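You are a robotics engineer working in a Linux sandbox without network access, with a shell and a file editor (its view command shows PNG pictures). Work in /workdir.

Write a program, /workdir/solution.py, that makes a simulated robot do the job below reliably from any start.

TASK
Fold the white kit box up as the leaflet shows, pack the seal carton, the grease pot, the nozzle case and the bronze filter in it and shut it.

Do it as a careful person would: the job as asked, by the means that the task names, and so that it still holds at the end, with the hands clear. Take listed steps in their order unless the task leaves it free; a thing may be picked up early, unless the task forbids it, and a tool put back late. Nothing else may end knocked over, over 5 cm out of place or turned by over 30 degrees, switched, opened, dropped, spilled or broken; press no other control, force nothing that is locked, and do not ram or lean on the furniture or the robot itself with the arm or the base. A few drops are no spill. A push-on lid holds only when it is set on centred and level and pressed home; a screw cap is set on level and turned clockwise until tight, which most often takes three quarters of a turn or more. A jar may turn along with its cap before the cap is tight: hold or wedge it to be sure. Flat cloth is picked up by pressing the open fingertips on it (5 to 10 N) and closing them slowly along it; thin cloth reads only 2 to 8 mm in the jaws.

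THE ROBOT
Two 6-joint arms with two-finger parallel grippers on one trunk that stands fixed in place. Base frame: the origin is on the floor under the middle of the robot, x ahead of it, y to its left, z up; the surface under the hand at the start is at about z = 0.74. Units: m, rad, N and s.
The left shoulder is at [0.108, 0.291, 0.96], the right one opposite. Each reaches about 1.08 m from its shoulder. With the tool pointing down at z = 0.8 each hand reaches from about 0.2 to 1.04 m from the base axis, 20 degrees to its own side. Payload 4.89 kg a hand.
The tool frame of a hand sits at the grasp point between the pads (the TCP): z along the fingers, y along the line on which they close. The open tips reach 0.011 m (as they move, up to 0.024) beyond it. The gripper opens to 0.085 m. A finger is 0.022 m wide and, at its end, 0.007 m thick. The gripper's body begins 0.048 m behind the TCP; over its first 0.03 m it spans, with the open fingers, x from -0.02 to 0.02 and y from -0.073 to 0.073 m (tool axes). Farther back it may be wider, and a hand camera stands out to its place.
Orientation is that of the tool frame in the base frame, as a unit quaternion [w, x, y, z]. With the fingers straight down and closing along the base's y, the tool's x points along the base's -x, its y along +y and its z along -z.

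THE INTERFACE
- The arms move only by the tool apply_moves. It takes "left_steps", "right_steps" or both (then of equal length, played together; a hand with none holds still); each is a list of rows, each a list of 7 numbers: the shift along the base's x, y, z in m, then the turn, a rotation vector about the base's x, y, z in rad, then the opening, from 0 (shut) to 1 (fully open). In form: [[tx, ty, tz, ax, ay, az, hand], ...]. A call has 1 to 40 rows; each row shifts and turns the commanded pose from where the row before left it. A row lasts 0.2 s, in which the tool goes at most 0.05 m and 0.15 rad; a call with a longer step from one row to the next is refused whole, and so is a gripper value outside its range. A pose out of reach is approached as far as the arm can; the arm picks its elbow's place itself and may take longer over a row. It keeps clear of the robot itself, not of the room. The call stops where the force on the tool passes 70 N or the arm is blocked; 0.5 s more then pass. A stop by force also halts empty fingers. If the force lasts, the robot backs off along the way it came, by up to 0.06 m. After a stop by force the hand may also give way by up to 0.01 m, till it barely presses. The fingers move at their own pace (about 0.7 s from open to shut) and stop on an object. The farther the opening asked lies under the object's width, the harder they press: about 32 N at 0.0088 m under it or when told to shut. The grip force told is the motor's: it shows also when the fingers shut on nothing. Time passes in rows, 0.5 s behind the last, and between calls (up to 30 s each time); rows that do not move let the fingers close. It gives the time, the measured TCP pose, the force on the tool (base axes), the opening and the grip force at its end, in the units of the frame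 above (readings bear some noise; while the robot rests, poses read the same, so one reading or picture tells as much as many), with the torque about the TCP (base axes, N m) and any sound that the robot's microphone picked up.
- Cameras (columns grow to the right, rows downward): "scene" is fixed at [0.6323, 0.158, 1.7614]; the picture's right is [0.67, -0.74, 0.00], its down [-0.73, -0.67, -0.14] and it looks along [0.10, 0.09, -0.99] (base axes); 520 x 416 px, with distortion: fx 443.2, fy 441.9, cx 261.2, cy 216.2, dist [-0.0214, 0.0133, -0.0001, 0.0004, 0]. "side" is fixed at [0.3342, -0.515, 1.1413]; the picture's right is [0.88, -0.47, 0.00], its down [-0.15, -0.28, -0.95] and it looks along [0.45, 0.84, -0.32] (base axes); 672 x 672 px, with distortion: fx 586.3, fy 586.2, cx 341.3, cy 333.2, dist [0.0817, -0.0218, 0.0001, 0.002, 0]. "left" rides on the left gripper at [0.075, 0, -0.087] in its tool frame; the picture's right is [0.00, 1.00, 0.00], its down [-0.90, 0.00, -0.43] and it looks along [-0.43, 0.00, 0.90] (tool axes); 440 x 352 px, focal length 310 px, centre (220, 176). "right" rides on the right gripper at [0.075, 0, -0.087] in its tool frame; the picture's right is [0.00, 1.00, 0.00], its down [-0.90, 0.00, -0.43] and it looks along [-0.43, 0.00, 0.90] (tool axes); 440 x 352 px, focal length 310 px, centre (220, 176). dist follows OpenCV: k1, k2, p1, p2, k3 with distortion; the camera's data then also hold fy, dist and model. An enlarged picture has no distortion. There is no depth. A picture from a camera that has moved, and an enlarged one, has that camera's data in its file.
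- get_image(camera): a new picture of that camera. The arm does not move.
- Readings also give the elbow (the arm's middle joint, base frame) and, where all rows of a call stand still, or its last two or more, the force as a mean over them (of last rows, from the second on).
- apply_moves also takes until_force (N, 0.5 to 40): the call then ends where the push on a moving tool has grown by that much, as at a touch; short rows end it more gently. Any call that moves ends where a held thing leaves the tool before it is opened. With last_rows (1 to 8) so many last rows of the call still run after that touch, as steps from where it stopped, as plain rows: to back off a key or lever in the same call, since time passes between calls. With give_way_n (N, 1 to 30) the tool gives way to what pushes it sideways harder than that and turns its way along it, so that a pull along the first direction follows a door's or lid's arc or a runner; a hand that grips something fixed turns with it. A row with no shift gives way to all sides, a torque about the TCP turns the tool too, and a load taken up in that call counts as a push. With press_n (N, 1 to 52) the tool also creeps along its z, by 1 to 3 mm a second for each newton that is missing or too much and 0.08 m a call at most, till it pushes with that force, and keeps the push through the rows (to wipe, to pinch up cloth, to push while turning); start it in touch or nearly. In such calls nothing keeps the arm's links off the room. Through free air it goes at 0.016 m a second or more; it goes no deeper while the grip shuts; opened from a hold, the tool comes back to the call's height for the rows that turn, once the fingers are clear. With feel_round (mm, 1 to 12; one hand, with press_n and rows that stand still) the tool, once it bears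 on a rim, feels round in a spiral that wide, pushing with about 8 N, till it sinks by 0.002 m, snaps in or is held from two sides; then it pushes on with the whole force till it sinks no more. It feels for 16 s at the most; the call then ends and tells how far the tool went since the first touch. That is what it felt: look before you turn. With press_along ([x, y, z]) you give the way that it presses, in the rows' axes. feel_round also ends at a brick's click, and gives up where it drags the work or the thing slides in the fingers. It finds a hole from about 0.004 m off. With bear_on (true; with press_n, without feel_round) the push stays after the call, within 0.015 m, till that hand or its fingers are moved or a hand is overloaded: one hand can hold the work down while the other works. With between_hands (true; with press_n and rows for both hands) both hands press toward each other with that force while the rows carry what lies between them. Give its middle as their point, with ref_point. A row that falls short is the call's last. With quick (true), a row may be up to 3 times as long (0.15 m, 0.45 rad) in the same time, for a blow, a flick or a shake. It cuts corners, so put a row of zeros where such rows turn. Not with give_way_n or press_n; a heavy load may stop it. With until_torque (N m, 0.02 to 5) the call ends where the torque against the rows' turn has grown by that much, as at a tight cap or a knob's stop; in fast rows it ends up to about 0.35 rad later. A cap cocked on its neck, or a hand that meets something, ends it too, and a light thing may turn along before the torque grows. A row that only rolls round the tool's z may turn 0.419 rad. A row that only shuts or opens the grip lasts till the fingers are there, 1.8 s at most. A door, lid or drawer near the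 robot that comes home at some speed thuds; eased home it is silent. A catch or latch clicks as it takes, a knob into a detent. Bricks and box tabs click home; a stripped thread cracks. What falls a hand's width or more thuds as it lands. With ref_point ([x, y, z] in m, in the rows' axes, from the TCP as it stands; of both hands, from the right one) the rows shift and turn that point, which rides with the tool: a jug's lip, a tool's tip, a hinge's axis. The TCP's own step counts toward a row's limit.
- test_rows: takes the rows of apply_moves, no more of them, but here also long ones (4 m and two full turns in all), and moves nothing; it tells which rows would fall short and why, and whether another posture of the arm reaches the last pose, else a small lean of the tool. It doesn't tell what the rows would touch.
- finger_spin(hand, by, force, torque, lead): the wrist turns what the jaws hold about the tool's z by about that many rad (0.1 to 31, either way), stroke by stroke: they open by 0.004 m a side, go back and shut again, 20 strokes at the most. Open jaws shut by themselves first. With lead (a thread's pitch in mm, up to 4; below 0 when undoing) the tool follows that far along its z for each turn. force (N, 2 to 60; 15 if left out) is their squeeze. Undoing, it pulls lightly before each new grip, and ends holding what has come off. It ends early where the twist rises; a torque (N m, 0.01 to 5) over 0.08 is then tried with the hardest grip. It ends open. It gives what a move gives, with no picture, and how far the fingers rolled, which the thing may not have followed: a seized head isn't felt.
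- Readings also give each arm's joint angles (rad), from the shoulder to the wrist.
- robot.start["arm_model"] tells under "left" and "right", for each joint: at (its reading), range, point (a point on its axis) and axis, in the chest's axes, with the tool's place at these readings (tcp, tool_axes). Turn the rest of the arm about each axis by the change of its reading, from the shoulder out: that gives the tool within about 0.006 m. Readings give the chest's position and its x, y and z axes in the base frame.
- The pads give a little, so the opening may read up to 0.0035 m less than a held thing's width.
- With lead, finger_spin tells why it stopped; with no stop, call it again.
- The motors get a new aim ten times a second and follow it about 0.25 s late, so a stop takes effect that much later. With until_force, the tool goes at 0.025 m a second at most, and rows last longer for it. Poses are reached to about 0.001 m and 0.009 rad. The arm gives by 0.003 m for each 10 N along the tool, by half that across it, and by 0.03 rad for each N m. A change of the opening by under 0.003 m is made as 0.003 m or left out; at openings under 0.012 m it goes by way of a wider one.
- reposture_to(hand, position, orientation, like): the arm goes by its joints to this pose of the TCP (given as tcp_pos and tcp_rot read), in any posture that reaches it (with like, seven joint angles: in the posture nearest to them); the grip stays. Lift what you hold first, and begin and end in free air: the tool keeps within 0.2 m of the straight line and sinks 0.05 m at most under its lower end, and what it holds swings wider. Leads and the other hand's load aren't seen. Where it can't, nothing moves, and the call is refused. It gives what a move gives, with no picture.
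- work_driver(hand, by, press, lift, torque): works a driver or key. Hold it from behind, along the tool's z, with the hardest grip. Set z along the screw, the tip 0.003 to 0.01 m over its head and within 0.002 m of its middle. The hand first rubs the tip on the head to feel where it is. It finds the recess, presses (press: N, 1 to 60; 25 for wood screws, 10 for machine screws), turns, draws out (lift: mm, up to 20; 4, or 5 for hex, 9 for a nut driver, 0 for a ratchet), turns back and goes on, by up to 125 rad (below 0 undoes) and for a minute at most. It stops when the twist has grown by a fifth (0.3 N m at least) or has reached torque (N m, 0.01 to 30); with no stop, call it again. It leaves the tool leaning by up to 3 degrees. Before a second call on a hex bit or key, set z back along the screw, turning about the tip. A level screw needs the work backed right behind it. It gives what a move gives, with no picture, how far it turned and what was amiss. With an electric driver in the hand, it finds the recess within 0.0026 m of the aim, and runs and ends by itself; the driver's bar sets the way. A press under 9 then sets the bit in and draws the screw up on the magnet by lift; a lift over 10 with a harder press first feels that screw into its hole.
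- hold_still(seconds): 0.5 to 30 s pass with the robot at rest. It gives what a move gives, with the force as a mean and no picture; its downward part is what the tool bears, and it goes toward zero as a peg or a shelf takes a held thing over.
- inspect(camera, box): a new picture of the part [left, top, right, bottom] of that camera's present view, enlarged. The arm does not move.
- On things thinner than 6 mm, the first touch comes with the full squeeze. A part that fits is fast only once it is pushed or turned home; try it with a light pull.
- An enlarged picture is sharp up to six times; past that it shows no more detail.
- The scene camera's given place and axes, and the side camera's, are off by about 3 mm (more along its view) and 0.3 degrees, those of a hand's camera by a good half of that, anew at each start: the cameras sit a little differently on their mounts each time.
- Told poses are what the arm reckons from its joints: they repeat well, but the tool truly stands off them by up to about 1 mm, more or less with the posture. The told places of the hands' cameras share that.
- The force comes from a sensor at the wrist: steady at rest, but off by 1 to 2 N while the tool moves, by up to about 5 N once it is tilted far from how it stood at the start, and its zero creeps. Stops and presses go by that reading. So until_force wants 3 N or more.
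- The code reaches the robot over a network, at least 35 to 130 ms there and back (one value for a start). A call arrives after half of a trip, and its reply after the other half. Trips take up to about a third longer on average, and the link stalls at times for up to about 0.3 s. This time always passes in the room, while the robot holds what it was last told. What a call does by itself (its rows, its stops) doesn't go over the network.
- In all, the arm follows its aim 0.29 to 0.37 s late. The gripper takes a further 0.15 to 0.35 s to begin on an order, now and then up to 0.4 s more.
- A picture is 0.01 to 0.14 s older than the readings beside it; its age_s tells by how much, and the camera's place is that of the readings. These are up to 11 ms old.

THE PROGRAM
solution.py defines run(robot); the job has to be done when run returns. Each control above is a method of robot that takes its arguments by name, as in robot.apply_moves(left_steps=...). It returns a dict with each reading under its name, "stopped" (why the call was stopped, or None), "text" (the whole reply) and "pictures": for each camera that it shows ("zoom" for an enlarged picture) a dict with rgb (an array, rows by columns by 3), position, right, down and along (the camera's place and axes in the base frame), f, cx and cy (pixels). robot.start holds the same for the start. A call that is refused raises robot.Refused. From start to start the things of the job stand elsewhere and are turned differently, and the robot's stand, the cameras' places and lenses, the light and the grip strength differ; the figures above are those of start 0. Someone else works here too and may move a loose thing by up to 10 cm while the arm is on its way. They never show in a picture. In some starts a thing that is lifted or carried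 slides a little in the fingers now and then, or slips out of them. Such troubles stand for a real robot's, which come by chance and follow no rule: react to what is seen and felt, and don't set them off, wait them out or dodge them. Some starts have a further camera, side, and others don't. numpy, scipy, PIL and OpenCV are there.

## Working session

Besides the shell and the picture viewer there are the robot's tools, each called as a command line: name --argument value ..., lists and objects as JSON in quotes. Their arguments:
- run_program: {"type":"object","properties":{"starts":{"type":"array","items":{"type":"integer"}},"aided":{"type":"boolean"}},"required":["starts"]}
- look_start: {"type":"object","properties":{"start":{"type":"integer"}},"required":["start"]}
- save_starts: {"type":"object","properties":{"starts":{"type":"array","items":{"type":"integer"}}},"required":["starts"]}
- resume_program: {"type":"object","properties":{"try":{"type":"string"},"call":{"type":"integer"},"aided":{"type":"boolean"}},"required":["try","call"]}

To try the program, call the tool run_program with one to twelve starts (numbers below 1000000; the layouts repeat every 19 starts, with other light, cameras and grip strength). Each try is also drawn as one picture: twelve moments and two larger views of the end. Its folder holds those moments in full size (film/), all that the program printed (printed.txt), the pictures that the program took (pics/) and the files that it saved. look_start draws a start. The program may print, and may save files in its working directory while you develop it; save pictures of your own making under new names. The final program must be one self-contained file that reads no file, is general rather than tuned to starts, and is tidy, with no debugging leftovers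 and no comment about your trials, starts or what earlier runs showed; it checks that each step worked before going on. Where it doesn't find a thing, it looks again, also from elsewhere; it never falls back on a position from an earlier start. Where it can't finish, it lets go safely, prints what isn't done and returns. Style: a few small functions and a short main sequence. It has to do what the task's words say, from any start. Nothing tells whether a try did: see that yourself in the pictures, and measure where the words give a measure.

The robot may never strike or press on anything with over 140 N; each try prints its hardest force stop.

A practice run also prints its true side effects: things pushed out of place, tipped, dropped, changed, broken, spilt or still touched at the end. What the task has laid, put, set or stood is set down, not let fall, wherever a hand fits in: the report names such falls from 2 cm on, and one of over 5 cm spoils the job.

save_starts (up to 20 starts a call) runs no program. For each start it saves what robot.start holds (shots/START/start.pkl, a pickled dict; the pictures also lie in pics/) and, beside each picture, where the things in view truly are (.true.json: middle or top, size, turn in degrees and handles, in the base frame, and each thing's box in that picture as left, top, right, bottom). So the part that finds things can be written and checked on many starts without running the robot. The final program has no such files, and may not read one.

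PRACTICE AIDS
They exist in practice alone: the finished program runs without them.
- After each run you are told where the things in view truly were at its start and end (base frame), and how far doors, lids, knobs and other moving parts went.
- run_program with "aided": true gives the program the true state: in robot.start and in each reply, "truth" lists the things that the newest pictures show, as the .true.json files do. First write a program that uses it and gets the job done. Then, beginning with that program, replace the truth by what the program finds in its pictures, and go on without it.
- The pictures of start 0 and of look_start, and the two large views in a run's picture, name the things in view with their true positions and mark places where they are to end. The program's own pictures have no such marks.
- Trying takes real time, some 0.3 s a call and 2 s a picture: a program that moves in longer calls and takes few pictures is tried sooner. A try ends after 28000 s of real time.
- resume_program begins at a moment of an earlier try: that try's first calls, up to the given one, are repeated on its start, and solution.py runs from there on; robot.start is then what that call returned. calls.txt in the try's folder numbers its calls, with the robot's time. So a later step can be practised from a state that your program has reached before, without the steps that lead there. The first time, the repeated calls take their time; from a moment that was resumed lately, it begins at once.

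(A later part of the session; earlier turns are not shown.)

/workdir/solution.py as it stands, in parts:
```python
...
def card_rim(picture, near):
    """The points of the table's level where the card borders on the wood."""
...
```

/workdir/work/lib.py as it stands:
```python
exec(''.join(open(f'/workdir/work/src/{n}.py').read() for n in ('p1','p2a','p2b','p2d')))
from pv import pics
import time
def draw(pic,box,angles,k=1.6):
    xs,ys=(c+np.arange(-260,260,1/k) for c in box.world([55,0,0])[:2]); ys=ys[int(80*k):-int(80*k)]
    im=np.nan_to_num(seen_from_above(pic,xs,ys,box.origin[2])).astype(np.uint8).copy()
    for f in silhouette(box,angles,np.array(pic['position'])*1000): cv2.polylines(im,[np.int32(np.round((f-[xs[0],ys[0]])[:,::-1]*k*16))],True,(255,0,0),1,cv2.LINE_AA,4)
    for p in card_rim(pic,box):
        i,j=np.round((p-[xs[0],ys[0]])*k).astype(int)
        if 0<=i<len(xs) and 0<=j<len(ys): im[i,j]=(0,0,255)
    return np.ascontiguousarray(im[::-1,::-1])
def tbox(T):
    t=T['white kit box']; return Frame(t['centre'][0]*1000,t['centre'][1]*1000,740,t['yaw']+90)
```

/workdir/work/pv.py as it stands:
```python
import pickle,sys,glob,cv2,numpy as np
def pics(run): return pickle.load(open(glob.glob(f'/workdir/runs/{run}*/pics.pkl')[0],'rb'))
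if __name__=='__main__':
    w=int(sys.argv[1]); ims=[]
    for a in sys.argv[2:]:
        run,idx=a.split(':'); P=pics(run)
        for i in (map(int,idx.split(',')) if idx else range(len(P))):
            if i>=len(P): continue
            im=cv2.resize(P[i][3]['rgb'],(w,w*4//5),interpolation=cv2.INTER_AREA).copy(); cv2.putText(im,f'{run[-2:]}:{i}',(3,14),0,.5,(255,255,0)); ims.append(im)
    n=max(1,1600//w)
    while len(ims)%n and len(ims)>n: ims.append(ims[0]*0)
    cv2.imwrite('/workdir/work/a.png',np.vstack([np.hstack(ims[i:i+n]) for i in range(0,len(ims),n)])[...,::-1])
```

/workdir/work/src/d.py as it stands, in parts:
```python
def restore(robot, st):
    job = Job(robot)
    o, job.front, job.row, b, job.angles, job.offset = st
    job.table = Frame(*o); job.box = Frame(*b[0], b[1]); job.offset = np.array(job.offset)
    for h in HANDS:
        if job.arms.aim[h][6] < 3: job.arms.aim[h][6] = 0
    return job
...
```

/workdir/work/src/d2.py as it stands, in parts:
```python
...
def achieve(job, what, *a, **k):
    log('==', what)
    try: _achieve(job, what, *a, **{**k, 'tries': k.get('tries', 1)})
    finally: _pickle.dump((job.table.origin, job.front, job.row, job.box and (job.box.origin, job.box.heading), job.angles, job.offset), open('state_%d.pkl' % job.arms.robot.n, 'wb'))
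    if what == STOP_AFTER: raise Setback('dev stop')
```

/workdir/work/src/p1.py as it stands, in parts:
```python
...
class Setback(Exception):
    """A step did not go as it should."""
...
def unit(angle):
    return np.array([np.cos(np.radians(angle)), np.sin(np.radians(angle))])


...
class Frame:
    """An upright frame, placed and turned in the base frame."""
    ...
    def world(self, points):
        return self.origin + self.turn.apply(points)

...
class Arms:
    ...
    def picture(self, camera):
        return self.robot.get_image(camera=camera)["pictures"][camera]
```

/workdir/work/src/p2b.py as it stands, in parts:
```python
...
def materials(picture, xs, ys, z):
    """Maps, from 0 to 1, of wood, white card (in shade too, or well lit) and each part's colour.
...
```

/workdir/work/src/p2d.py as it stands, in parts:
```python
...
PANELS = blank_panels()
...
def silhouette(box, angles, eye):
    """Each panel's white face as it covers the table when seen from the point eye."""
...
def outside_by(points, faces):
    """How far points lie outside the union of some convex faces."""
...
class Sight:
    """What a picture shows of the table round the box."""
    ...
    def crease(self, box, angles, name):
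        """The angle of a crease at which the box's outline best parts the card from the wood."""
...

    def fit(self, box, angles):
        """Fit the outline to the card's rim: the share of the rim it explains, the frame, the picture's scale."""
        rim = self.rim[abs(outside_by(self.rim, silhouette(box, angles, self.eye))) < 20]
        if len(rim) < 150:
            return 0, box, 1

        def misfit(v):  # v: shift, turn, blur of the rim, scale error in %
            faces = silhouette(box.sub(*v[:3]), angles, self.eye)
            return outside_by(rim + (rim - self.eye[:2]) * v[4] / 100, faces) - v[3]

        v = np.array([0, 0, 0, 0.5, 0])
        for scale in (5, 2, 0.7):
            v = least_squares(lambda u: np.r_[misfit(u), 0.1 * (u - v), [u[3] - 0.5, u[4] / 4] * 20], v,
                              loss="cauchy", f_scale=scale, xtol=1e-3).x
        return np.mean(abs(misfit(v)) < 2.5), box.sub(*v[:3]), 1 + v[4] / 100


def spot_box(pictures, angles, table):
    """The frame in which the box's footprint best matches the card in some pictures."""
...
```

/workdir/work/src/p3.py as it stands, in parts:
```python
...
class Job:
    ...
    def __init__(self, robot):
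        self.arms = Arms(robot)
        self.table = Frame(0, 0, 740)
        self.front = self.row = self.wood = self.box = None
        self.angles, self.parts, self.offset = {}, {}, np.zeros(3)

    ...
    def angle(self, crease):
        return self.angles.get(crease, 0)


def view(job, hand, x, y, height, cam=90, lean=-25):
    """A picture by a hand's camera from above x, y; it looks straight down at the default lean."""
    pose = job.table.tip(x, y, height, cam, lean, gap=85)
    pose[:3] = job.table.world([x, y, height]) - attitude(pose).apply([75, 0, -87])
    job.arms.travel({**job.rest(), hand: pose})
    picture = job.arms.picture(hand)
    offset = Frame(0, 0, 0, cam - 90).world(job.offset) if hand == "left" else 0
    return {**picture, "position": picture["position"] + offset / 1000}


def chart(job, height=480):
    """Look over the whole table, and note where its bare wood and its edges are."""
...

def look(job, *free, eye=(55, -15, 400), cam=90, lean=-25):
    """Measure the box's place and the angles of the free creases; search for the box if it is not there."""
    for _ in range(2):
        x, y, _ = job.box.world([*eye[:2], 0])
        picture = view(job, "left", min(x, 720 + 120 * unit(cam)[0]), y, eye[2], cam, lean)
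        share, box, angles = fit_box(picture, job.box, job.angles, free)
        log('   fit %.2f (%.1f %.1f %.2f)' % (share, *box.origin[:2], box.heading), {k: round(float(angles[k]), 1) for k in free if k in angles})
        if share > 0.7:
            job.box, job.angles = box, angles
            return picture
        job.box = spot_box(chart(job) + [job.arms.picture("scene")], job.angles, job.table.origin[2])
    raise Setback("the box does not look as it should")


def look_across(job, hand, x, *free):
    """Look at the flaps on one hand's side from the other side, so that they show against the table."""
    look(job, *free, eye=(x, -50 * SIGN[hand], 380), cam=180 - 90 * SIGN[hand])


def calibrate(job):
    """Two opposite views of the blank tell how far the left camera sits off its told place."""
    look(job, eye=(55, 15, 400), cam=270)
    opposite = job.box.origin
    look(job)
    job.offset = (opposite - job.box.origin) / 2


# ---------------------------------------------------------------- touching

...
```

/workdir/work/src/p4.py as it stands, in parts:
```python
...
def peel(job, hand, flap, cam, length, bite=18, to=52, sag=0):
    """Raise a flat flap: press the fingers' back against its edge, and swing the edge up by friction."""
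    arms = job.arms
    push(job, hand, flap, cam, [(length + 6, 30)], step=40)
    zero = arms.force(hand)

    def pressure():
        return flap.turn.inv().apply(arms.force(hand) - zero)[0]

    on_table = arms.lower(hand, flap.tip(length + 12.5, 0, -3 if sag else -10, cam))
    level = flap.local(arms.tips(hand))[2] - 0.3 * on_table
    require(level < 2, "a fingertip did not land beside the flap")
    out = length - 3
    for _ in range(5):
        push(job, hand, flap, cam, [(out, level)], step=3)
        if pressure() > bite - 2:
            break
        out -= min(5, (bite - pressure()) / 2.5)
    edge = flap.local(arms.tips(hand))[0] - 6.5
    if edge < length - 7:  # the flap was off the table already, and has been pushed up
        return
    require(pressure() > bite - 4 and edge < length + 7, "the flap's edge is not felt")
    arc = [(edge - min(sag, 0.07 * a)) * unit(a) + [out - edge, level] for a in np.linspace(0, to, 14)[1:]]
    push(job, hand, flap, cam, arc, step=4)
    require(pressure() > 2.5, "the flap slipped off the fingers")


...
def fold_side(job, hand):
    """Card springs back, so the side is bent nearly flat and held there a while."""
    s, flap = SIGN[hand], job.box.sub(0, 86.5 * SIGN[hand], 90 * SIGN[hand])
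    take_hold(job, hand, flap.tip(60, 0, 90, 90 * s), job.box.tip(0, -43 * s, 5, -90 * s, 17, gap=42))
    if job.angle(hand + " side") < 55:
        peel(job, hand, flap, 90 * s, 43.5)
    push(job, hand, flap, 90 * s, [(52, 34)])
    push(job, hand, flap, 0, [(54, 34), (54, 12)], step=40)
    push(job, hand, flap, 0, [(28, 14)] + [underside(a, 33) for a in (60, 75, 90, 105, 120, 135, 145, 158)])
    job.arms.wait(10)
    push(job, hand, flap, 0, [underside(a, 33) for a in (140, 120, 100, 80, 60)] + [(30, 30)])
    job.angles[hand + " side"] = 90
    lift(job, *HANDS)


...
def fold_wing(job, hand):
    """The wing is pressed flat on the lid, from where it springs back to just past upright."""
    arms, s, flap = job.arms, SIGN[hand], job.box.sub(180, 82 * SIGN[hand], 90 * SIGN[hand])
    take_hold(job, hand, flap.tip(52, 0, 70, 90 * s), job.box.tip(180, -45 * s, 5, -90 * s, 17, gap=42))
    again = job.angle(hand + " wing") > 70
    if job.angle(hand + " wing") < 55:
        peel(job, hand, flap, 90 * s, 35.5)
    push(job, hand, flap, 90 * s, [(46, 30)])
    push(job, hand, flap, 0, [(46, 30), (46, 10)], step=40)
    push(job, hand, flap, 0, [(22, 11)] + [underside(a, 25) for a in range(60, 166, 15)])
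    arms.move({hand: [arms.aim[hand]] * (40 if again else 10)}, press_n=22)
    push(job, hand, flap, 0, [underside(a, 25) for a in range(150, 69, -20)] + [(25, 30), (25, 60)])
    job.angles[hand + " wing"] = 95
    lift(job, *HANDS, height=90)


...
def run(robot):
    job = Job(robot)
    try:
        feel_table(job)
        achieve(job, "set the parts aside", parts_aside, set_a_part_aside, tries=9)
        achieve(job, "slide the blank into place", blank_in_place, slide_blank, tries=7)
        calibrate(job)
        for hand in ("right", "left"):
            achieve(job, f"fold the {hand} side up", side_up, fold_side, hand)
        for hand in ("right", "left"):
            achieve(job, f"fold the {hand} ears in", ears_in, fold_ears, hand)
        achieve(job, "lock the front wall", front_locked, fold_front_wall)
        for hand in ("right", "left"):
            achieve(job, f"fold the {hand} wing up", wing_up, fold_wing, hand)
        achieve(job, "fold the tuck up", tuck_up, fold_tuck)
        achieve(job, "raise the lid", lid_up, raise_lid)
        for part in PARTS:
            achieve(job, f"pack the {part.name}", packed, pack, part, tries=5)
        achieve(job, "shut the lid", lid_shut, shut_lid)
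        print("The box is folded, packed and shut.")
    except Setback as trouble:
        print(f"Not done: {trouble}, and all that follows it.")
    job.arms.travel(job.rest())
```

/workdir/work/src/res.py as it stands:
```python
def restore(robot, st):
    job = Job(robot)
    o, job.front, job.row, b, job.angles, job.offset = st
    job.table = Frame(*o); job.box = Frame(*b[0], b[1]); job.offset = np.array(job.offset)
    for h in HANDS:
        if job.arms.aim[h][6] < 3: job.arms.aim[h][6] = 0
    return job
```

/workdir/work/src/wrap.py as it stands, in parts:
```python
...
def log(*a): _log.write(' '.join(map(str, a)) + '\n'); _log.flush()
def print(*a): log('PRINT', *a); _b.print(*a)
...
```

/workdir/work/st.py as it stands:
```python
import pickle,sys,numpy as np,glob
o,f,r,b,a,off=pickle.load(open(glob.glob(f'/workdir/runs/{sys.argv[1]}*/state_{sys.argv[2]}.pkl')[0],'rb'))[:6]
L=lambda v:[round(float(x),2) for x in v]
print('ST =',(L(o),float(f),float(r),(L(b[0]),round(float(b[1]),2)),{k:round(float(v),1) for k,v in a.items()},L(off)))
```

```bash
cd /workdir/work; python3 - <<'E'
def sub(f,a,b):
    s=open(f).read(); assert s.count(a)==1,(f,a,s.count(a)); open(f,'w').write(s.replace(a,b))
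sub('src/p2d.py','def fit(self, box, angles):','def fit(self, box, angles, scale_doubt):')
sub('src/p2d.py','u[4] / 4]','u[4] / scale_doubt]')
sub('src/p2d.py','''for scale in (5, 2, 0.7):''','''for reach in (5, 2, 0.7):''')
sub('src/p2d.py','''f_scale=scale''','''f_scale=reach''')
E
cat > t2.py <<'E'
exec(open('lib.py').read())
N={'white kit box '+k:k for k in PANELS}; N.update({'white kit box lid flap':'tuck','white kit box left lid wing':'left wing','white kit box right lid wing':'right wing'})
for r,front in (('053_start22',344),('053_start26',444),('053_start32',544)):
    P=pics(r); A={}; b=None; sc=[]
    for i,(n,who,k,pic,T) in enumerate(P):
        A.update({N[x]:t['now'] for x,t in T.items() if x in N and 'now' in t})
        if 'white kit box' in T: b=tbox(T)
        if 'calibrate' in who:
            q,f,s=Sight(pic,b,front).fit(b,{},4); sc.append(s); print('cal',(f.origin-b.origin)[:2].round(1),round(s,4), b.origin)
        if who!='view<look<look_across' and 'front_locked' not in who: continue
        S=Sight({**pic,'f':pic['f']/np.mean(sc)},b,front); a=dict(A)
        for k in ('left side','right side','left front ear','left back ear','right front ear','right back ear'): a[k]=S.crease(b,a,k)
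        q,f,s=S.fit(b,a,0.1); q2,f2,s2=S.fit(b,a,4)
        print(r[-2:],i,who[-12:],'cam',90 if pic['down'][1]<0 else 270,'q%.2f'%q,(f.origin-b.origin)[:2].round(1),'%.2f'%(f.heading-b.heading),'| free',(f2.origin-b.origin)[:2].round(1),'%.3f'%s2)
E
python3 t2.py; python3 st.py 053_start22 $(ls ../runs/053_start22 | grep -o "state_[0-9]*" | cut -c7- | sort -n | tail -1)
```

```text
cal [ 1.4 -1. ] 1.0147 [495. 168. 740.]
cal [-0.6 -0.1] 1.0154 [495. 168. 740.]
22 31 <look_across cam 270 q0.97 [ 1.2 -0.2] -0.32 | free [ 1.2 -0.2] 1.000
22 32 <look_across cam 270 q0.95 [ 1.1 -0.1] -0.12 | free [0.1 0.2] 0.990
22 33 <look_across cam 90 q1.00 [-1.2  0.1] -0.06 | free [-0.7  0.4] 1.005
22 34 <look_across cam 90 q1.00 [-1.2 -0.2] -0.36 | free [-2.  -0.5] 0.993
22 35 <look_across cam 270 q0.98 [-0.6 -0.3] -0.39 | free [-0.1 -0.5] 1.002
22 36 <look_across cam 270 q0.99 [-0.3 -0.5] -0.40 | free [ 0.1 -0.6] 1.002
22 37 <look_across cam 90 q0.98 [-2.3  0.1] -0.40 | free [-2.2  0.1] 1.001
22 38 <look_across cam 90 q0.91 [-2.3  0.1] -0.41 | free [-0.4  0.5] 1.008
22 39 front_locked cam 90 q1.00 [-1.7 -0.1] -0.39 | free [-1.1 -0.1] 1.003
22 40 front_locked cam 90 q0.93 [-0.2 -0.4] 0.30 | free [ 0.2 -0.3] 1.007
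22 44 cked<achieve cam 90 q0.79 [-3.8 -2.6] 0.77 | free [-3.8 -2.6] 0.982
22 45 front_locked cam 90 q1.00 [-0.6 -0.1] 0.15 | free [-0.3 -0.1] 1.005
cal [0.8 0.1] 0.9972 [532. 168. 740.]
cal [-1.   1.8] 0.9962 [532. 168. 740.]
26 24 <look_across cam 270 q0.96 [ 1.5 -0. ] -0.22 | free [0.7 0.3] 0.994
26 25 <look_across cam 270 q0.95 [1.5 0.1] 0.20 | free [0.5 0.4] 0.991
26 26 <look_across cam 90 q1.00 [-0.6 -0.1] 0.70 | free [-0.6 -0.1] 1.000
26 27 <look_across cam 90 q0.93 [ 0.3 -0.9] 0.43 | free [-0.7 -1.2] 0.992
26 28 <look_across cam 270 q1.00 [ 0.4 -0.2] -0.28 | free [ 0.4 -0.2] 1.000
26 29 <look_across cam 270 q0.88 [ 0.2 -0.4] -0.20 | free [ 0.4 -0.4] 1.001
cal [ 0.9 -0.4] 1.0116 [634. 169. 740.]
cal [-1.4 -0.9] 1.0119 [634. 169. 740.]
32 42 <look_across cam 270 q0.98 [ 1. -0.] -0.37 | free [ 1.1 -0.1] 1.001
32 43 <look_across cam 270 q0.96 [ 1.1 -0.1] -0.08 | free [-0.1  0.3] 0.990
32 44 <look_across cam 90 q0.97 [-1.3 -0.6] -0.14 | free [-2.5 -1.2] 0.991
32 45 <look_across cam 90 q0.97 [-1.2 -0.2] -0.52 | free [-2.2 -0.8] 0.992
ST = ([0.0, 0.0, 739.8], 344.0, 406.0, ([508.45, 169.93, 739.8], 1.22), {'right side': 90.3, 'left side': 91.0, 'right front ear': 80.8, 'right back ear': 86.0, 'left front ear': 82.3, 'left back ear': 86.0, 'front wall': 57.0, 'inner wall': 34.0, 'wall top': 56.0}, [1.01, -0.47, 0.0])
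```

```bash
cd /workdir/work/src; python3 - <<'E'
def sub(f,a,b):
    s=open(f).read(); assert s.count(a)==1,(f,a,s.count(a)); open(f,'w').write(s.replace(a,b))
sub('p2d.py','rim = self.rim[abs(outside_by(self.rim, silhouette(box, angles, self.eye))) < 20]','rim = self.rim[outside_by(self.rim, silhouette(box, angles, self.eye)) < 60]')
s=open('p3.py').read()
i=s.index('def look(job'); j=s.index('def look_across')
s=s[:i]+'''def look(job, *creases, eye=(55, -15, 400), cam=90, lean=-25):
    """Measure the box's place and some creases, and search for the box if it is not there. Gives the picture's scale."""
    for _ in range(2):
        x, y, _ = job.box.world([*eye[:2], 0])
        sight = Sight(view(job, "left", min(x, 720 + 120 * unit(cam)[0]), y, eye[2], cam, lean), job.box, job.front)
        box, angles = job.box, dict(job.angles)
        for _ in range(2):
            for name in creases:
                angles[name] = sight.crease(box, angles, name)
            share, box, scale = sight.fit(box, angles, 4 if job.zoom == 1 else 0.1)
        log('   fit %.2f (%.1f %.1f %.2f)' % (share, *box.origin[:2], box.heading), {k: angles[k] for k in creases})
        if share > 0.7:
            job.box, job.angles = box, angles
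            return scale
        job.box = spot_box(chart(job) + [job.arms.picture("scene")], job.angles, job.table.origin[2])
    raise Setback("the box does not look as it should")


'''+s[j:]
i=s.index('def calibrate'); j=s.index('# ---------------------------------------------------------------- touching')
s=s[:i]+'''def calibrate(job):
    """Two opposite views of the blank tell how far the left camera's place and lens are off the told ones."""
    scale = look(job, eye=(55, 15, 400), cam=270)
    opposite = job.box.origin
    job.zoom = (scale + look(job)) / 2
    job.offset = (opposite - job.box.origin) / 2


'''+s[j:]
open('p3.py','w').write(s)
sub('p3.py','''    offset = Frame(0, 0, 0, cam - 90).world(job.offset) if hand == "left" else 0
    return {**picture, "position": picture["position"] + offset / 1000}''','''    if hand == "right":
        return picture
    offset = Frame(0, 0, 0, cam - 90).world(job.offset) / 1000
    return {**picture, "position": picture["position"] + offset, "f": picture["f"] / job.zoom}''')
sub('p3.py','self.angles, self.parts, self.offset = {}, {}, np.zeros(3)','self.angles, self.parts, self.offset, self.zoom = {}, {}, np.zeros(3), 1')
sub('p3.py','def look_across(job, hand, x, *free)','def look_across(job, hand, x, *creases)')
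sub('p3.py','look(job, *free, eye=(x','look(job, *creases, eye=(x')
sub('p4.py','[2] - 0.3 * on_table','[2] - 0.8 * on_table')
sub('p4.py','np.linspace(0, to, 14)[1:]]','to * np.linspace(0, 1, 17)[1:] ** 1.5]')
sub('p4.py','if job.angle(hand + " side") < 55:','if job.angle(hand + " side") < 65:')
sub('p4.py','if job.angle(hand + " wing") < 55:','if job.angle(hand + " wing") < 65:')
sub('p4.py','''    job.angles[hand + " side"] = 90
''','''    job.angles.update({hand + " side": 90, hand + " front ear": -20, hand + " back ear": -20})
''')
sub('p4.py','slide_blank, tries=7','slide_blank, tries=10')
sub('d2.py','job.angles, job.offset)','job.angles, job.offset, job.zoom)')
sub('d2.py',"k.get('tries', 1)","k.get('tries', 2)")
sub('res.py','job.angles, job.offset = st','job.angles, job.offset, job.zoom = st')
sub('../st.py',"o,f,r,b,a,off=","o,f,r,b,a,off,z=")
sub('../st.py',"'rb'))[:6]","'rb'))")
sub('../st.py',",L(off)))",",L(off),float(z)))")
E
(cat d2.py; echo 'STOP_AFTER = ""') > d.py; ../mk.sh d.py
```

```text
(no output)
```

run_program --starts '[22,26,19]' --aided true

```text
start 22: the program ran to its end; ended at 19 s after 9 calls; force stops 1, the hardest at 70 N; side effects: none; picture: runs/056_start22/film.png
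truly, at the start (base frame, m): white kit box middle [0.559, 0.115, 0.741], turned -75.0 degrees; seal carton middle [0.511, 0.366, 0.749], turned 91.0 degrees; white kit box inside top [0.561, 0.116, 0.743], turned -75.0 degrees; grease pot middle [0.409, 0.296, 0.75], turned -128.0 degrees; nozzle case middle [0.596, -0.065, 0.749], turned -88.0 degrees; bronze filter middle [0.529, -0.059, 0.751], turned 28.0 degrees; black caddy middle [0.585, -0.24, 0.753], turned 0.0 degrees; white kit box right side middle [0.587, 0.011, 0.741], turned to 0.0 degrees (shut 90.0, open 0.0); blue flush bottle middle [0.403, -0.124, 0.782], turned 22.0 degrees; green primer bottle middle [0.403, -0.182, 0.777], turned 22.0 degrees; white kit box right back ear middle [0.674, 0.034, 0.741], turned to 0.0 degrees (shut 90.0, open 0.0); white kit box right front ear middle [0.497, -0.012, 0.741], turned to -0.0 degrees (shut 90.0, open 0.0); yellow oil bottle middle [0.403, -0.24, 0.779], turned 22.0 degrees; white kit box right lid wing middle [0.757, 0.066, 0.741], turned to 0.0 degrees (shut 90.0, open 0.0); white kit box left side middle [0.532, 0.22, 0.741], turned to 0.0 degrees (shut 90.0, open 0.0); white kit box left back ear middle [0.62, 0.243, 0.741], turned to 0.0 degrees (shut 90.0, open 0.0)
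truly, at the end (base frame, m): white kit box middle [0.559, 0.115, 0.741], turned -75.0 degrees; seal carton middle [0.511, 0.366, 0.749], turned 91.0 degrees; white kit box inside top [0.561, 0.116, 0.743], turned -75.0 degrees; grease pot middle [0.409, 0.296, 0.75], turned -128.0 degrees; nozzle case middle [0.596, -0.065, 0.749], turned -88.0 degrees; bronze filter middle [0.529, -0.059, 0.751], turned 28.0 degrees; yellow oil bottle middle [0.403, -0.24, 0.779], turned 22.0 degrees; green primer bottle middle [0.403, -0.182, 0.777], turned 22.0 degrees; purple threadlocker bottle middle [0.403, -0.298, 0.775], turned 22.0 degrees; blue flush bottle middle [0.403, -0.124, 0.782], turned 22.0 degrees; black caddy middle [0.585, -0.24, 0.753], turned 0.0 degrees; red sealant bottle middle [0.403, -0.356, 0.775], turned 22.0 degrees; white kit box left side middle [0.532, 0.22, 0.741], turned to 0.0 degrees (shut 90.0, open 0.0); white kit box left front ear middle [0.442, 0.197, 0.741], turned to -0.0 degrees (shut 90.0, open 0.0); white kit box left back ear middle [0.62, 0.243, 0.741], turned to 0.0 degrees (shut 90.0, open 0.0); white kit box right front ear middle [0.497, -0.012, 0.741], turned to -0.0 degrees (shut 90.0, open 0.0)
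truly, parts that move: white kit box right side turns from 90 (shut) to 0 (open) degrees: 0 at the start, 0 to 0 on the way, 0 at the end; white kit box right back ear turns from 90 (shut) to 0 (open) degrees: 0 at the start, 0 to 0 on the way, 0 at the end; white kit box right front ear turns from 90 (shut) to 0 (open) degrees: -0 at the start, -0 to -0 on the way, -0 at the end; white kit box right lid wing turns from 90 (shut) to 0 (open) degrees: 0 at the start, 0 to 0 on the way, 0 at the end; white kit box left side turns from 90 (shut) to 0 (open) degrees: 0 at the start, 0 to 0 on the way, 0 at the end; white kit box left back ear turns from 90 (shut) to 0 (open) degrees: 0 at the start, 0 to 0 on the way, 0 at the end; white kit box left front ear turns from 90 (shut) to 0 (open) degrees: -0 at the start, -0 to -0 on the way, -0 at the end; white kit box front wall turns from 90 (shut) to 0 (open) degrees: -0 at the start, -0 to -0 on the way, -0 at the end
Not done: stopped in row 10 (left hand): the force on the tool passed its limit at 70 N (the readings are from after the stop); the commanded pose is now the measured one, and all that follows it.

start 26: the program ran to its end; ended at 480 s after 205 calls; force stops 0; side effects: none; picture: runs/056_start26/film.png
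truly, at the start (base frame, m): white kit box middle [0.647, 0.076, 0.741], turned -101.0 degrees; seal carton middle [0.645, 0.393, 0.749], turned -2.0 degrees; white kit box inside top [0.649, 0.076, 0.743], turned -101.0 degrees; grease pot middle [0.7, 0.288, 0.75], turned 132.0 degrees; nozzle case middle [0.506, -0.065, 0.749], turned -21.0 degrees; bronze filter middle [0.76, -0.071, 0.753], turned 65.0 degrees; blue flush bottle middle [0.503, -0.124, 0.782], turned 22.0 degrees; green primer bottle middle [0.503, -0.182, 0.777], turned 22.0 degrees; yellow oil bottle middle [0.503, -0.24, 0.779], turned 22.0 degrees; white kit box left front ear middle [0.577, 0.2, 0.741], turned to 0.0 degrees (shut 90.0, open 0.0); white kit box right front ear middle [0.535, -0.012, 0.741], turned to -0.0 degrees (shut 90.0, open 0.0); white kit box right side middle [0.626, -0.03, 0.741], turned to 0.0 degrees (shut 90.0, open 0.0); purple threadlocker bottle middle [0.503, -0.298, 0.775], turned 22.0 degrees; black caddy middle [0.685, -0.24, 0.753], turned 0.0 degrees; white kit box left side middle [0.668, 0.182, 0.741], turned to 0.0 degrees (shut 90.0, open 0.0); white kit box right back ear middle [0.714, -0.048, 0.742], turned to 0.0 degrees (shut 90.0, open 0.0)
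truly, at the end (base frame, m): white kit box middle [0.534, 0.17, 0.741], turned -90.0 degrees; seal carton middle [0.645, 0.393, 0.749], turned -2.0 degrees; white kit box inside top [0.536, 0.17, 0.743], turned -90.0 degrees; grease pot middle [0.493, 0.411, 0.75], turned 178.0 degrees; nozzle case middle [0.735, 0.413, 0.749], turned -90.0 degrees; bronze filter middle [0.814, 0.415, 0.751], turned 114.0 degrees; yellow oil bottle middle [0.503, -0.24, 0.779], turned 22.0 degrees; green primer bottle middle [0.503, -0.182, 0.777], turned 22.0 degrees; purple threadlocker bottle middle [0.503, -0.298, 0.775], turned 22.0 degrees; blue flush bottle middle [0.503, -0.124, 0.782], turned 22.0 degrees; white kit box left front ear middle [0.468, 0.23, 0.763], turned to 88.1 degrees (shut 90.0, open 0.0); white kit box left side middle [0.534, 0.257, 0.763], turned to 89.0 degrees (shut 90.0, open 0.0); red sealant bottle middle [0.503, -0.356, 0.775], turned 22.0 degrees; white kit box left back ear middle [0.601, 0.233, 0.763], turned to 87.5 degrees (shut 90.0, open 0.0); black caddy middle [0.685, -0.24, 0.753], turned 0.0 degrees; white kit box front wall middle [0.443, 0.171, 0.742], turned to 0.0 degrees (shut 90.0, open 0.0)
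truly, parts that move: white kit box left front ear turns from 90 (shut) to 0 (open) degrees: 0 at the start, -40.2 to 170.6 on the way, 88.1 at the end; white kit box right front ear turns from 90 (shut) to 0 (open) degrees: -0 at the start, -35.4 to 167.5 on the way, 86.5 at the end; white kit box right side turns from 90 (shut) to 0 (open) degrees: 0 at the start, 0 to 148.2 on the way, 88.3 at the end; white kit box left side turns from 90 (shut) to 0 (open) degrees: 0 at the start, -0.1 to 149.4 on the way, 89 at the end; white kit box right back ear turns from 90 (shut) to 0 (open) degrees: 0 at the start, -35.3 to 169.3 on the way, 87.2 at the end; white kit box inner wall turns from 90 (shut) to 0 (open) degrees: 0 at the start, 0 to 0 on the way, -0 at the end; white kit box wall top turns from 90 (shut) to 0 (open) degrees: 0 at the start, 0 to 0 on the way, -0 at the end; white kit box front wall turns from 90 (shut) to 0 (open) degrees: -0 at the start, -0 to 0.2 on the way, 0 at the end
Trouble (fold the left ears in): the box does not look as it should.
Trouble (fold the left ears in): the box does not look as it should.
Not done: fold the left ears in, and all that follows it.

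start 19: the program ran to its end; ended at 537 s after 223 calls; force stops 0; side effects: none; picture: runs/056_start19/film.png
truly, at the start (base frame, m): white kit box middle [0.767, 0.197, 0.741], turned -105.0 degrees; seal carton middle [0.62, 0.364, 0.749], turned 58.0 degrees; white kit box inside top [0.769, 0.197, 0.743], turned -105.0 degrees; grease pot middle [0.652, 0.436, 0.75], turned 3.0 degrees; nozzle case middle [0.678, 0.017, 0.749], turned -26.0 degrees; bronze filter middle [0.843, 0.004, 0.751], turned 7.0 degrees; green primer bottle middle [0.603, -0.132, 0.777], turned 22.0 degrees; blue flush bottle middle [0.603, -0.074, 0.782], turned 22.0 degrees; yellow oil bottle middle [0.603, -0.19, 0.779], turned 22.0 degrees; purple threadlocker bottle middle [0.603, -0.248, 0.775], turned 22.0 degrees; red sealant bottle middle [0.603, -0.306, 0.775], turned 22.0 degrees; black caddy middle [0.785, -0.19, 0.753], turned 0.0 degrees; white kit box right front ear middle [0.649, 0.118, 0.741], turned to -0.0 degrees (shut 90.0, open 0.0); white kit box right side middle [0.739, 0.093, 0.741], turned to 0.0 degrees (shut 90.0, open 0.0); white kit box inner wall middle [0.632, 0.234, 0.741], turned to 0.0 degrees (shut 90.0, open 0.0); white kit box left front ear middle [0.706, 0.326, 0.741], turned to -0.0 degrees (shut 90.0, open 0.0)
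truly, at the end (base frame, m): white kit box middle [0.638, 0.173, 0.741], turned -91.0 degrees; seal carton middle [0.735, 0.454, 0.749], turned 90.0 degrees; white kit box inside top [0.64, 0.173, 0.743], turned -91.0 degrees; grease pot middle [0.652, 0.436, 0.75], turned 3.0 degrees; nozzle case middle [0.903, 0.455, 0.749], turned 90.0 degrees; bronze filter middle [0.821, 0.459, 0.751], turned 52.0 degrees; yellow oil bottle middle [0.603, -0.19, 0.779], turned 22.0 degrees; purple threadlocker bottle middle [0.603, -0.248, 0.775], turned 22.0 degrees; green primer bottle middle [0.603, -0.132, 0.777], turned 22.0 degrees; red sealant bottle middle [0.603, -0.306, 0.775], turned 22.0 degrees; white kit box left front ear middle [0.571, 0.233, 0.762], turned to 85.1 degrees (shut 90.0, open 0.0); blue flush bottle middle [0.603, -0.074, 0.782], turned 22.0 degrees; white kit box left side middle [0.64, 0.259, 0.763], turned to 91.3 degrees (shut 90.0, open 0.0); white kit box inner wall middle [0.498, 0.176, 0.742], turned to -0.0 degrees (shut 90.0, open 0.0); white kit box wall top middle [0.522, 0.175, 0.742], turned to -0.0 degrees (shut 90.0, open 0.0); white kit box front wall middle [0.547, 0.175, 0.742], turned to 0.0 degrees (shut 90.0, open 0.0)
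truly, parts that move: white kit box right front ear turns from 90 (shut) to 0 (open) degrees: -0 at the start, -36.1 to 171.6 on the way, 88.8 at the end; white kit box right side turns from 90 (shut) to 0 (open) degrees: 0 at the start, 0 to 148.4 on the way, 88.4 at the end; white kit box inner wall turns from 90 (shut) to 0 (open) degrees: 0 at the start, 0 to 0 on the way, -0 at the end; white kit box left front ear turns from 90 (shut) to 0 (open) degrees: -0 at the start, -55.4 to 164.8 on the way, 85.1 at the end; white kit box wall top turns from 90 (shut) to 0 (open) degrees: -0 at the start, -0 to -0 on the way, -0 at the end; white kit box front wall turns from 90 (shut) to 0 (open) degrees: -0 at the start, -0 to 0.1 on the way, 0 at the end; white kit box left side turns from 90 (shut) to 0 (open) degrees: 0 at the start, 0 to 153.5 on the way, 91.3 at the end; white kit box left back ear turns from 90 (shut) to 0 (open) degrees: 0 at the start, -55.3 to 0.6 on the way, -29.3 at the end
Trouble (set the parts aside): stopped in row 7 (left hand): the held thing left the tool; the commanded pose is now the measured one.
Trouble (set the parts aside): the nozzle case is not where it was.
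Trouble (fold the left ears in): the box does not look as it should.
Trouble (fold the left ears in): the box does not look as it should.
Not done: fold the left ears in, and all that follows it.
```

```bash
cd /workdir; cut -c1-200 runs/056_start22/log.txt; echo; cut -c1-200 runs/053_start22/log.txt | head -12; work/lg 056_start26 "== fold the left ears" 100 | grep "fit\|PRINT"; work/lg 056_start19 "== fold the right ears" 100 | grep "fit\|PRINT\|=="
```

```text
1 4s travel<view<chart L(-42 265 220.5)F(1 0 0)g0 R(-6 -259 359.8)F(0 0 -2)g85 | box=(559,115,15,t0) carton=(511,366,9,y91,t0) pot=(409,296,10,y-128,t0) case=(596,-65,9,y-88,t0) filter=(529,-59,11,y28
2 0s view<chart<feel_table PIC0 right | 
3 7s travel<view<chart L(61 -7 359.5)F(-0 -1 1)g85 R(-191 -296 219.5)F(-0 -0 0)g0 | 
4 0s view<chart<feel_table PIC1 left | 
5 10s travel<view<chart L(125 235 359.3)F(-0 -2 2)g85 R(-193 -295 220.6)F(0 0 0)g0 | 
6 0s view<chart<feel_table PIC2 left | 
7 14s travel<feel_table<_run_module_as_main L(-84 325 39.6)F(0 0 0)g0 | 
8 16s lower<feel_table<_run_module_as_main L(-84 325 0.2)F(-1 0 0)g3 |  STOP:stopped in row 10 (left hand): the force on the tool passed its limit at 70 N (the readings are from after the
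PRINT Not done: stopped in row 10 (left hand): the force on the tool passed its limit at 70 N (the readings are from after the stop); the commanded pose is now the measured one, and all that follows i
9 18s travel<_run_module_as_main L(-42 265 218.8)F(0 0 -0)g0 R(-191 -296 219.5)F(0 0 0)g0 | 

1 4s travel<view<chart L(-42 265 220.1)F(0 0 0)g0 R(-6 -259 359.4)F(1 -0 -2)g85 | box=(559,115,15,t0) carton=(511,366,9,y91,t0) pot=(409,296,10,y-128,t0) case=(596,-65,9,y-88,t0) filter=(529,-59,11,y2
2 0s view<chart<feel_table PIC0 right | 
3 7s travel<view<chart L(62 -8 359.3)F(-1 -2 1)g85 R(-193 -296 220.8)F(-0 0 0)g0 | 
4 0s view<chart<feel_table PIC1 left | 
5 10s travel<view<chart L(125 234 359.4)F(-0 -2 2)g85 R(-191 -295 219.9)F(-0 -0 0)g0 | 
6 0s view<chart<feel_table PIC2 left | 
7 14s travel<feel_table<_run_module_as_main L(-84 325 39.6)F(0 0 0)g0 | 
8 16s lower<feel_table<_run_module_as_main L(-84 325 -0.5)F(1 -1 2)g0 |  STOP:touch
   table [  0.          0.        739.8000484] 344.0 408.0
9 18s travel<lift<feel_table L(-84 326 120.0)F(1 0 -0)g0 | 
== set the parts aside
10 22s travel<view<chart L(-42 265 219.7)F(1 0 0)g0 R(-7 -260 358.4)F(1 0 -2)g85 | 
   fit 0.86 (534.2 171.2 -0.23) {'left side': 88, 'left front ear': -20, 'left back ear': -20}
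   fit 0.59 (543.4 171.4 -0.22) {'left side': 89, 'left front ear': 84, 'left back ear': 112}
   fit 0.54 (543.3 173.2 -0.88) {'left side': 92, 'left front ear': 83, 'left back ear': 113}
PRINT Trouble (fold the left ears in): the box does not look as it should.
   fit 0.54 (543.2 173.2 -0.94) {'left side': 92, 'left front ear': 81, 'left back ear': 113}
   fit 0.47 (543.3 171.4 -0.21) {'left side': 89, 'left front ear': 85, 'left back ear': 114}
PRINT Trouble (fold the left ears in): the box does not look as it should.
PRINT Not done: fold the left ears in, and all that follows it.
== fold the right ears in
   fit 0.97 (635.0 171.1 -0.91) {'right side': 89, 'right front ear': -15, 'right back ear': -18}
   fit 0.84 (639.3 170.6 -0.81) {'right side': 91, 'right front ear': 77, 'right back ear': 99}
== fold the left ears in
   fit 0.74 (639.2 170.3 -0.40) {'left side': 87, 'left front ear': -34, 'left back ear': 114}
   fit 0.69 (639.1 170.0 -0.42) {'left side': 88, 'left front ear': 80, 'left back ear': 114}
   fit 0.57 (642.4 176.2 -2.59) {'left side': 97, 'left front ear': 73, 'left back ear': 114}
PRINT Trouble (fold the left ears in): the box does not look as it should.
   fit 0.65 (639.6 175.2 -2.20) {'left side': 96, 'left front ear': 72, 'left back ear': 114}
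   fit 0.65 (639.8 175.2 -2.14) {'left side': 96, 'left front ear': 73, 'left back ear': 114}
PRINT Trouble (fold the left ears in): the box does not look as it should.
PRINT Not done: fold the left ears in, and all that follows it.
```

View /workdir/runs/056_start22/film.png

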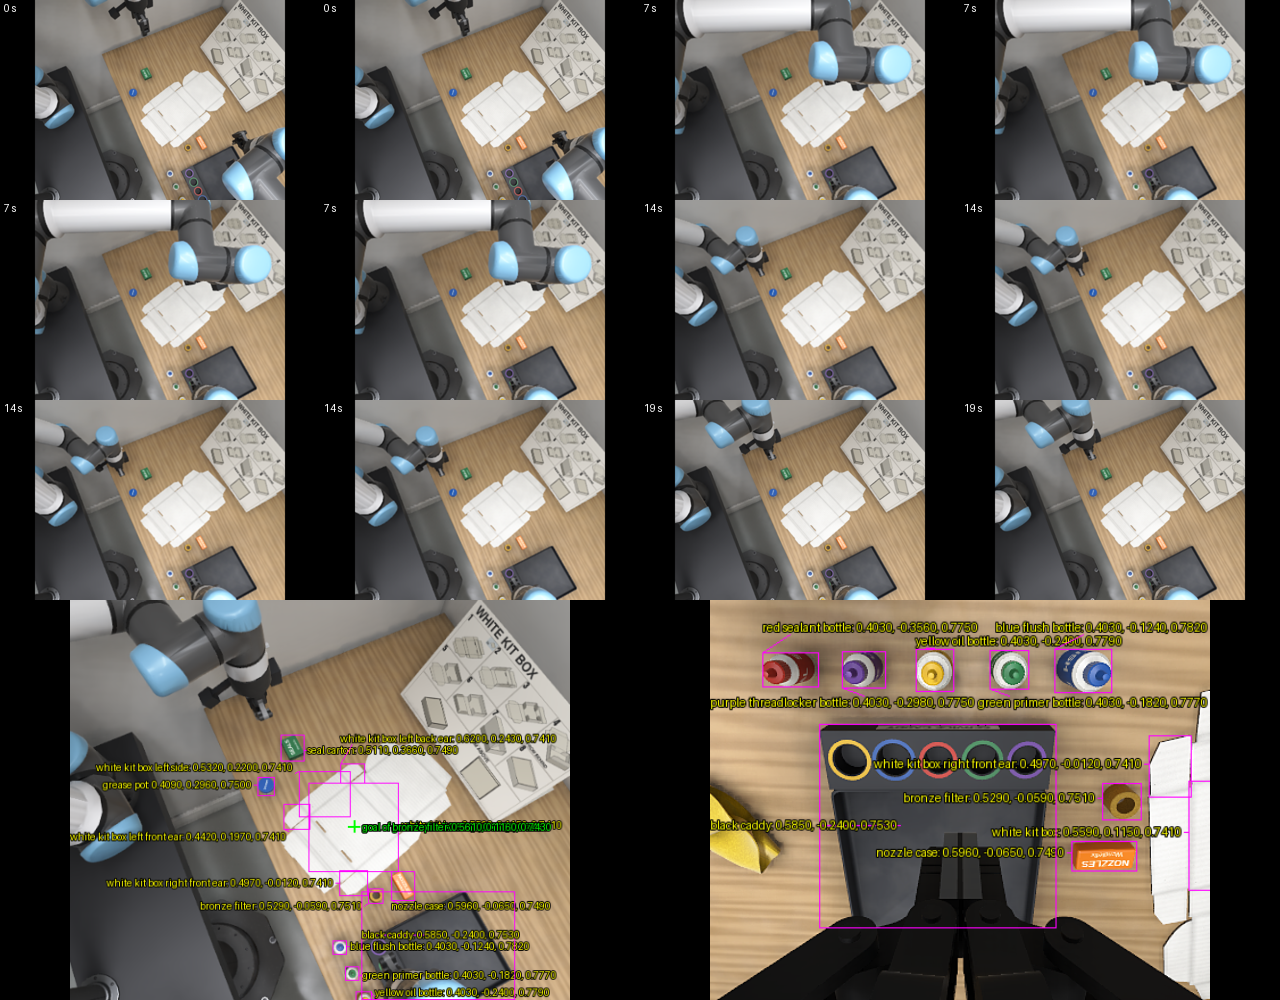

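```bash
cd /workdir/work; python3 - <<'E'
s=open('lib.py').read()
s=s.replace('def draw(pic,box,angles,k=1.6):','def draw(pic,box,angles,k=1.6,front=0):').replace('card_rim(pic,box)','Sight(pic,box,front).rim')
s+='''
def votes(pic,box,front,k=1.6):
    xs,ys=(c+np.arange(-260,260,1/k) for c in box.world([55,0,0])[:2]); ys=ys[int(80*k):-int(80*k)]
    m=materials(pic,xs,ys,box.origin[2]); return np.ascontiguousarray(np.uint8(np.dstack([m['wood'],m['white']*.5+m['card']*.5,m['white']*.5+m['card']*.5])*255)[::-1,::-1])
'''
open('lib.py','w').write(s)
E
grep "PIC.*look_across" ../runs/056_start26/log.txt | tail -6| cut -c1-60;  grep "PIC.*look_across" ../runs/056_start19/log.txt | tail -7| cut -c1-60
cat > t1.py <<'E'
exec(open('lib.py').read())
ims=[]
A={'right side':90,'left side':90,'right front ear':86,'right back ear':86,'left front ear':86,'left back ear':86}
for r,front,k in (('056_start26',444,7),('056_start19',544,6)):
    P=[p for p in pics(r) if p[1]=='view<look<look_across']; p=P[k]; b=tbox(p[4])
    ims.append(draw(p[3],b,A,1.2,front)[120:]); ims.append(votes(p[3],b,front,1.2)[120:])
cv2.imwrite('a.png',np.hstack(ims)[...,::-1])
E
python3 t1.py
```

```text
(no output)
```

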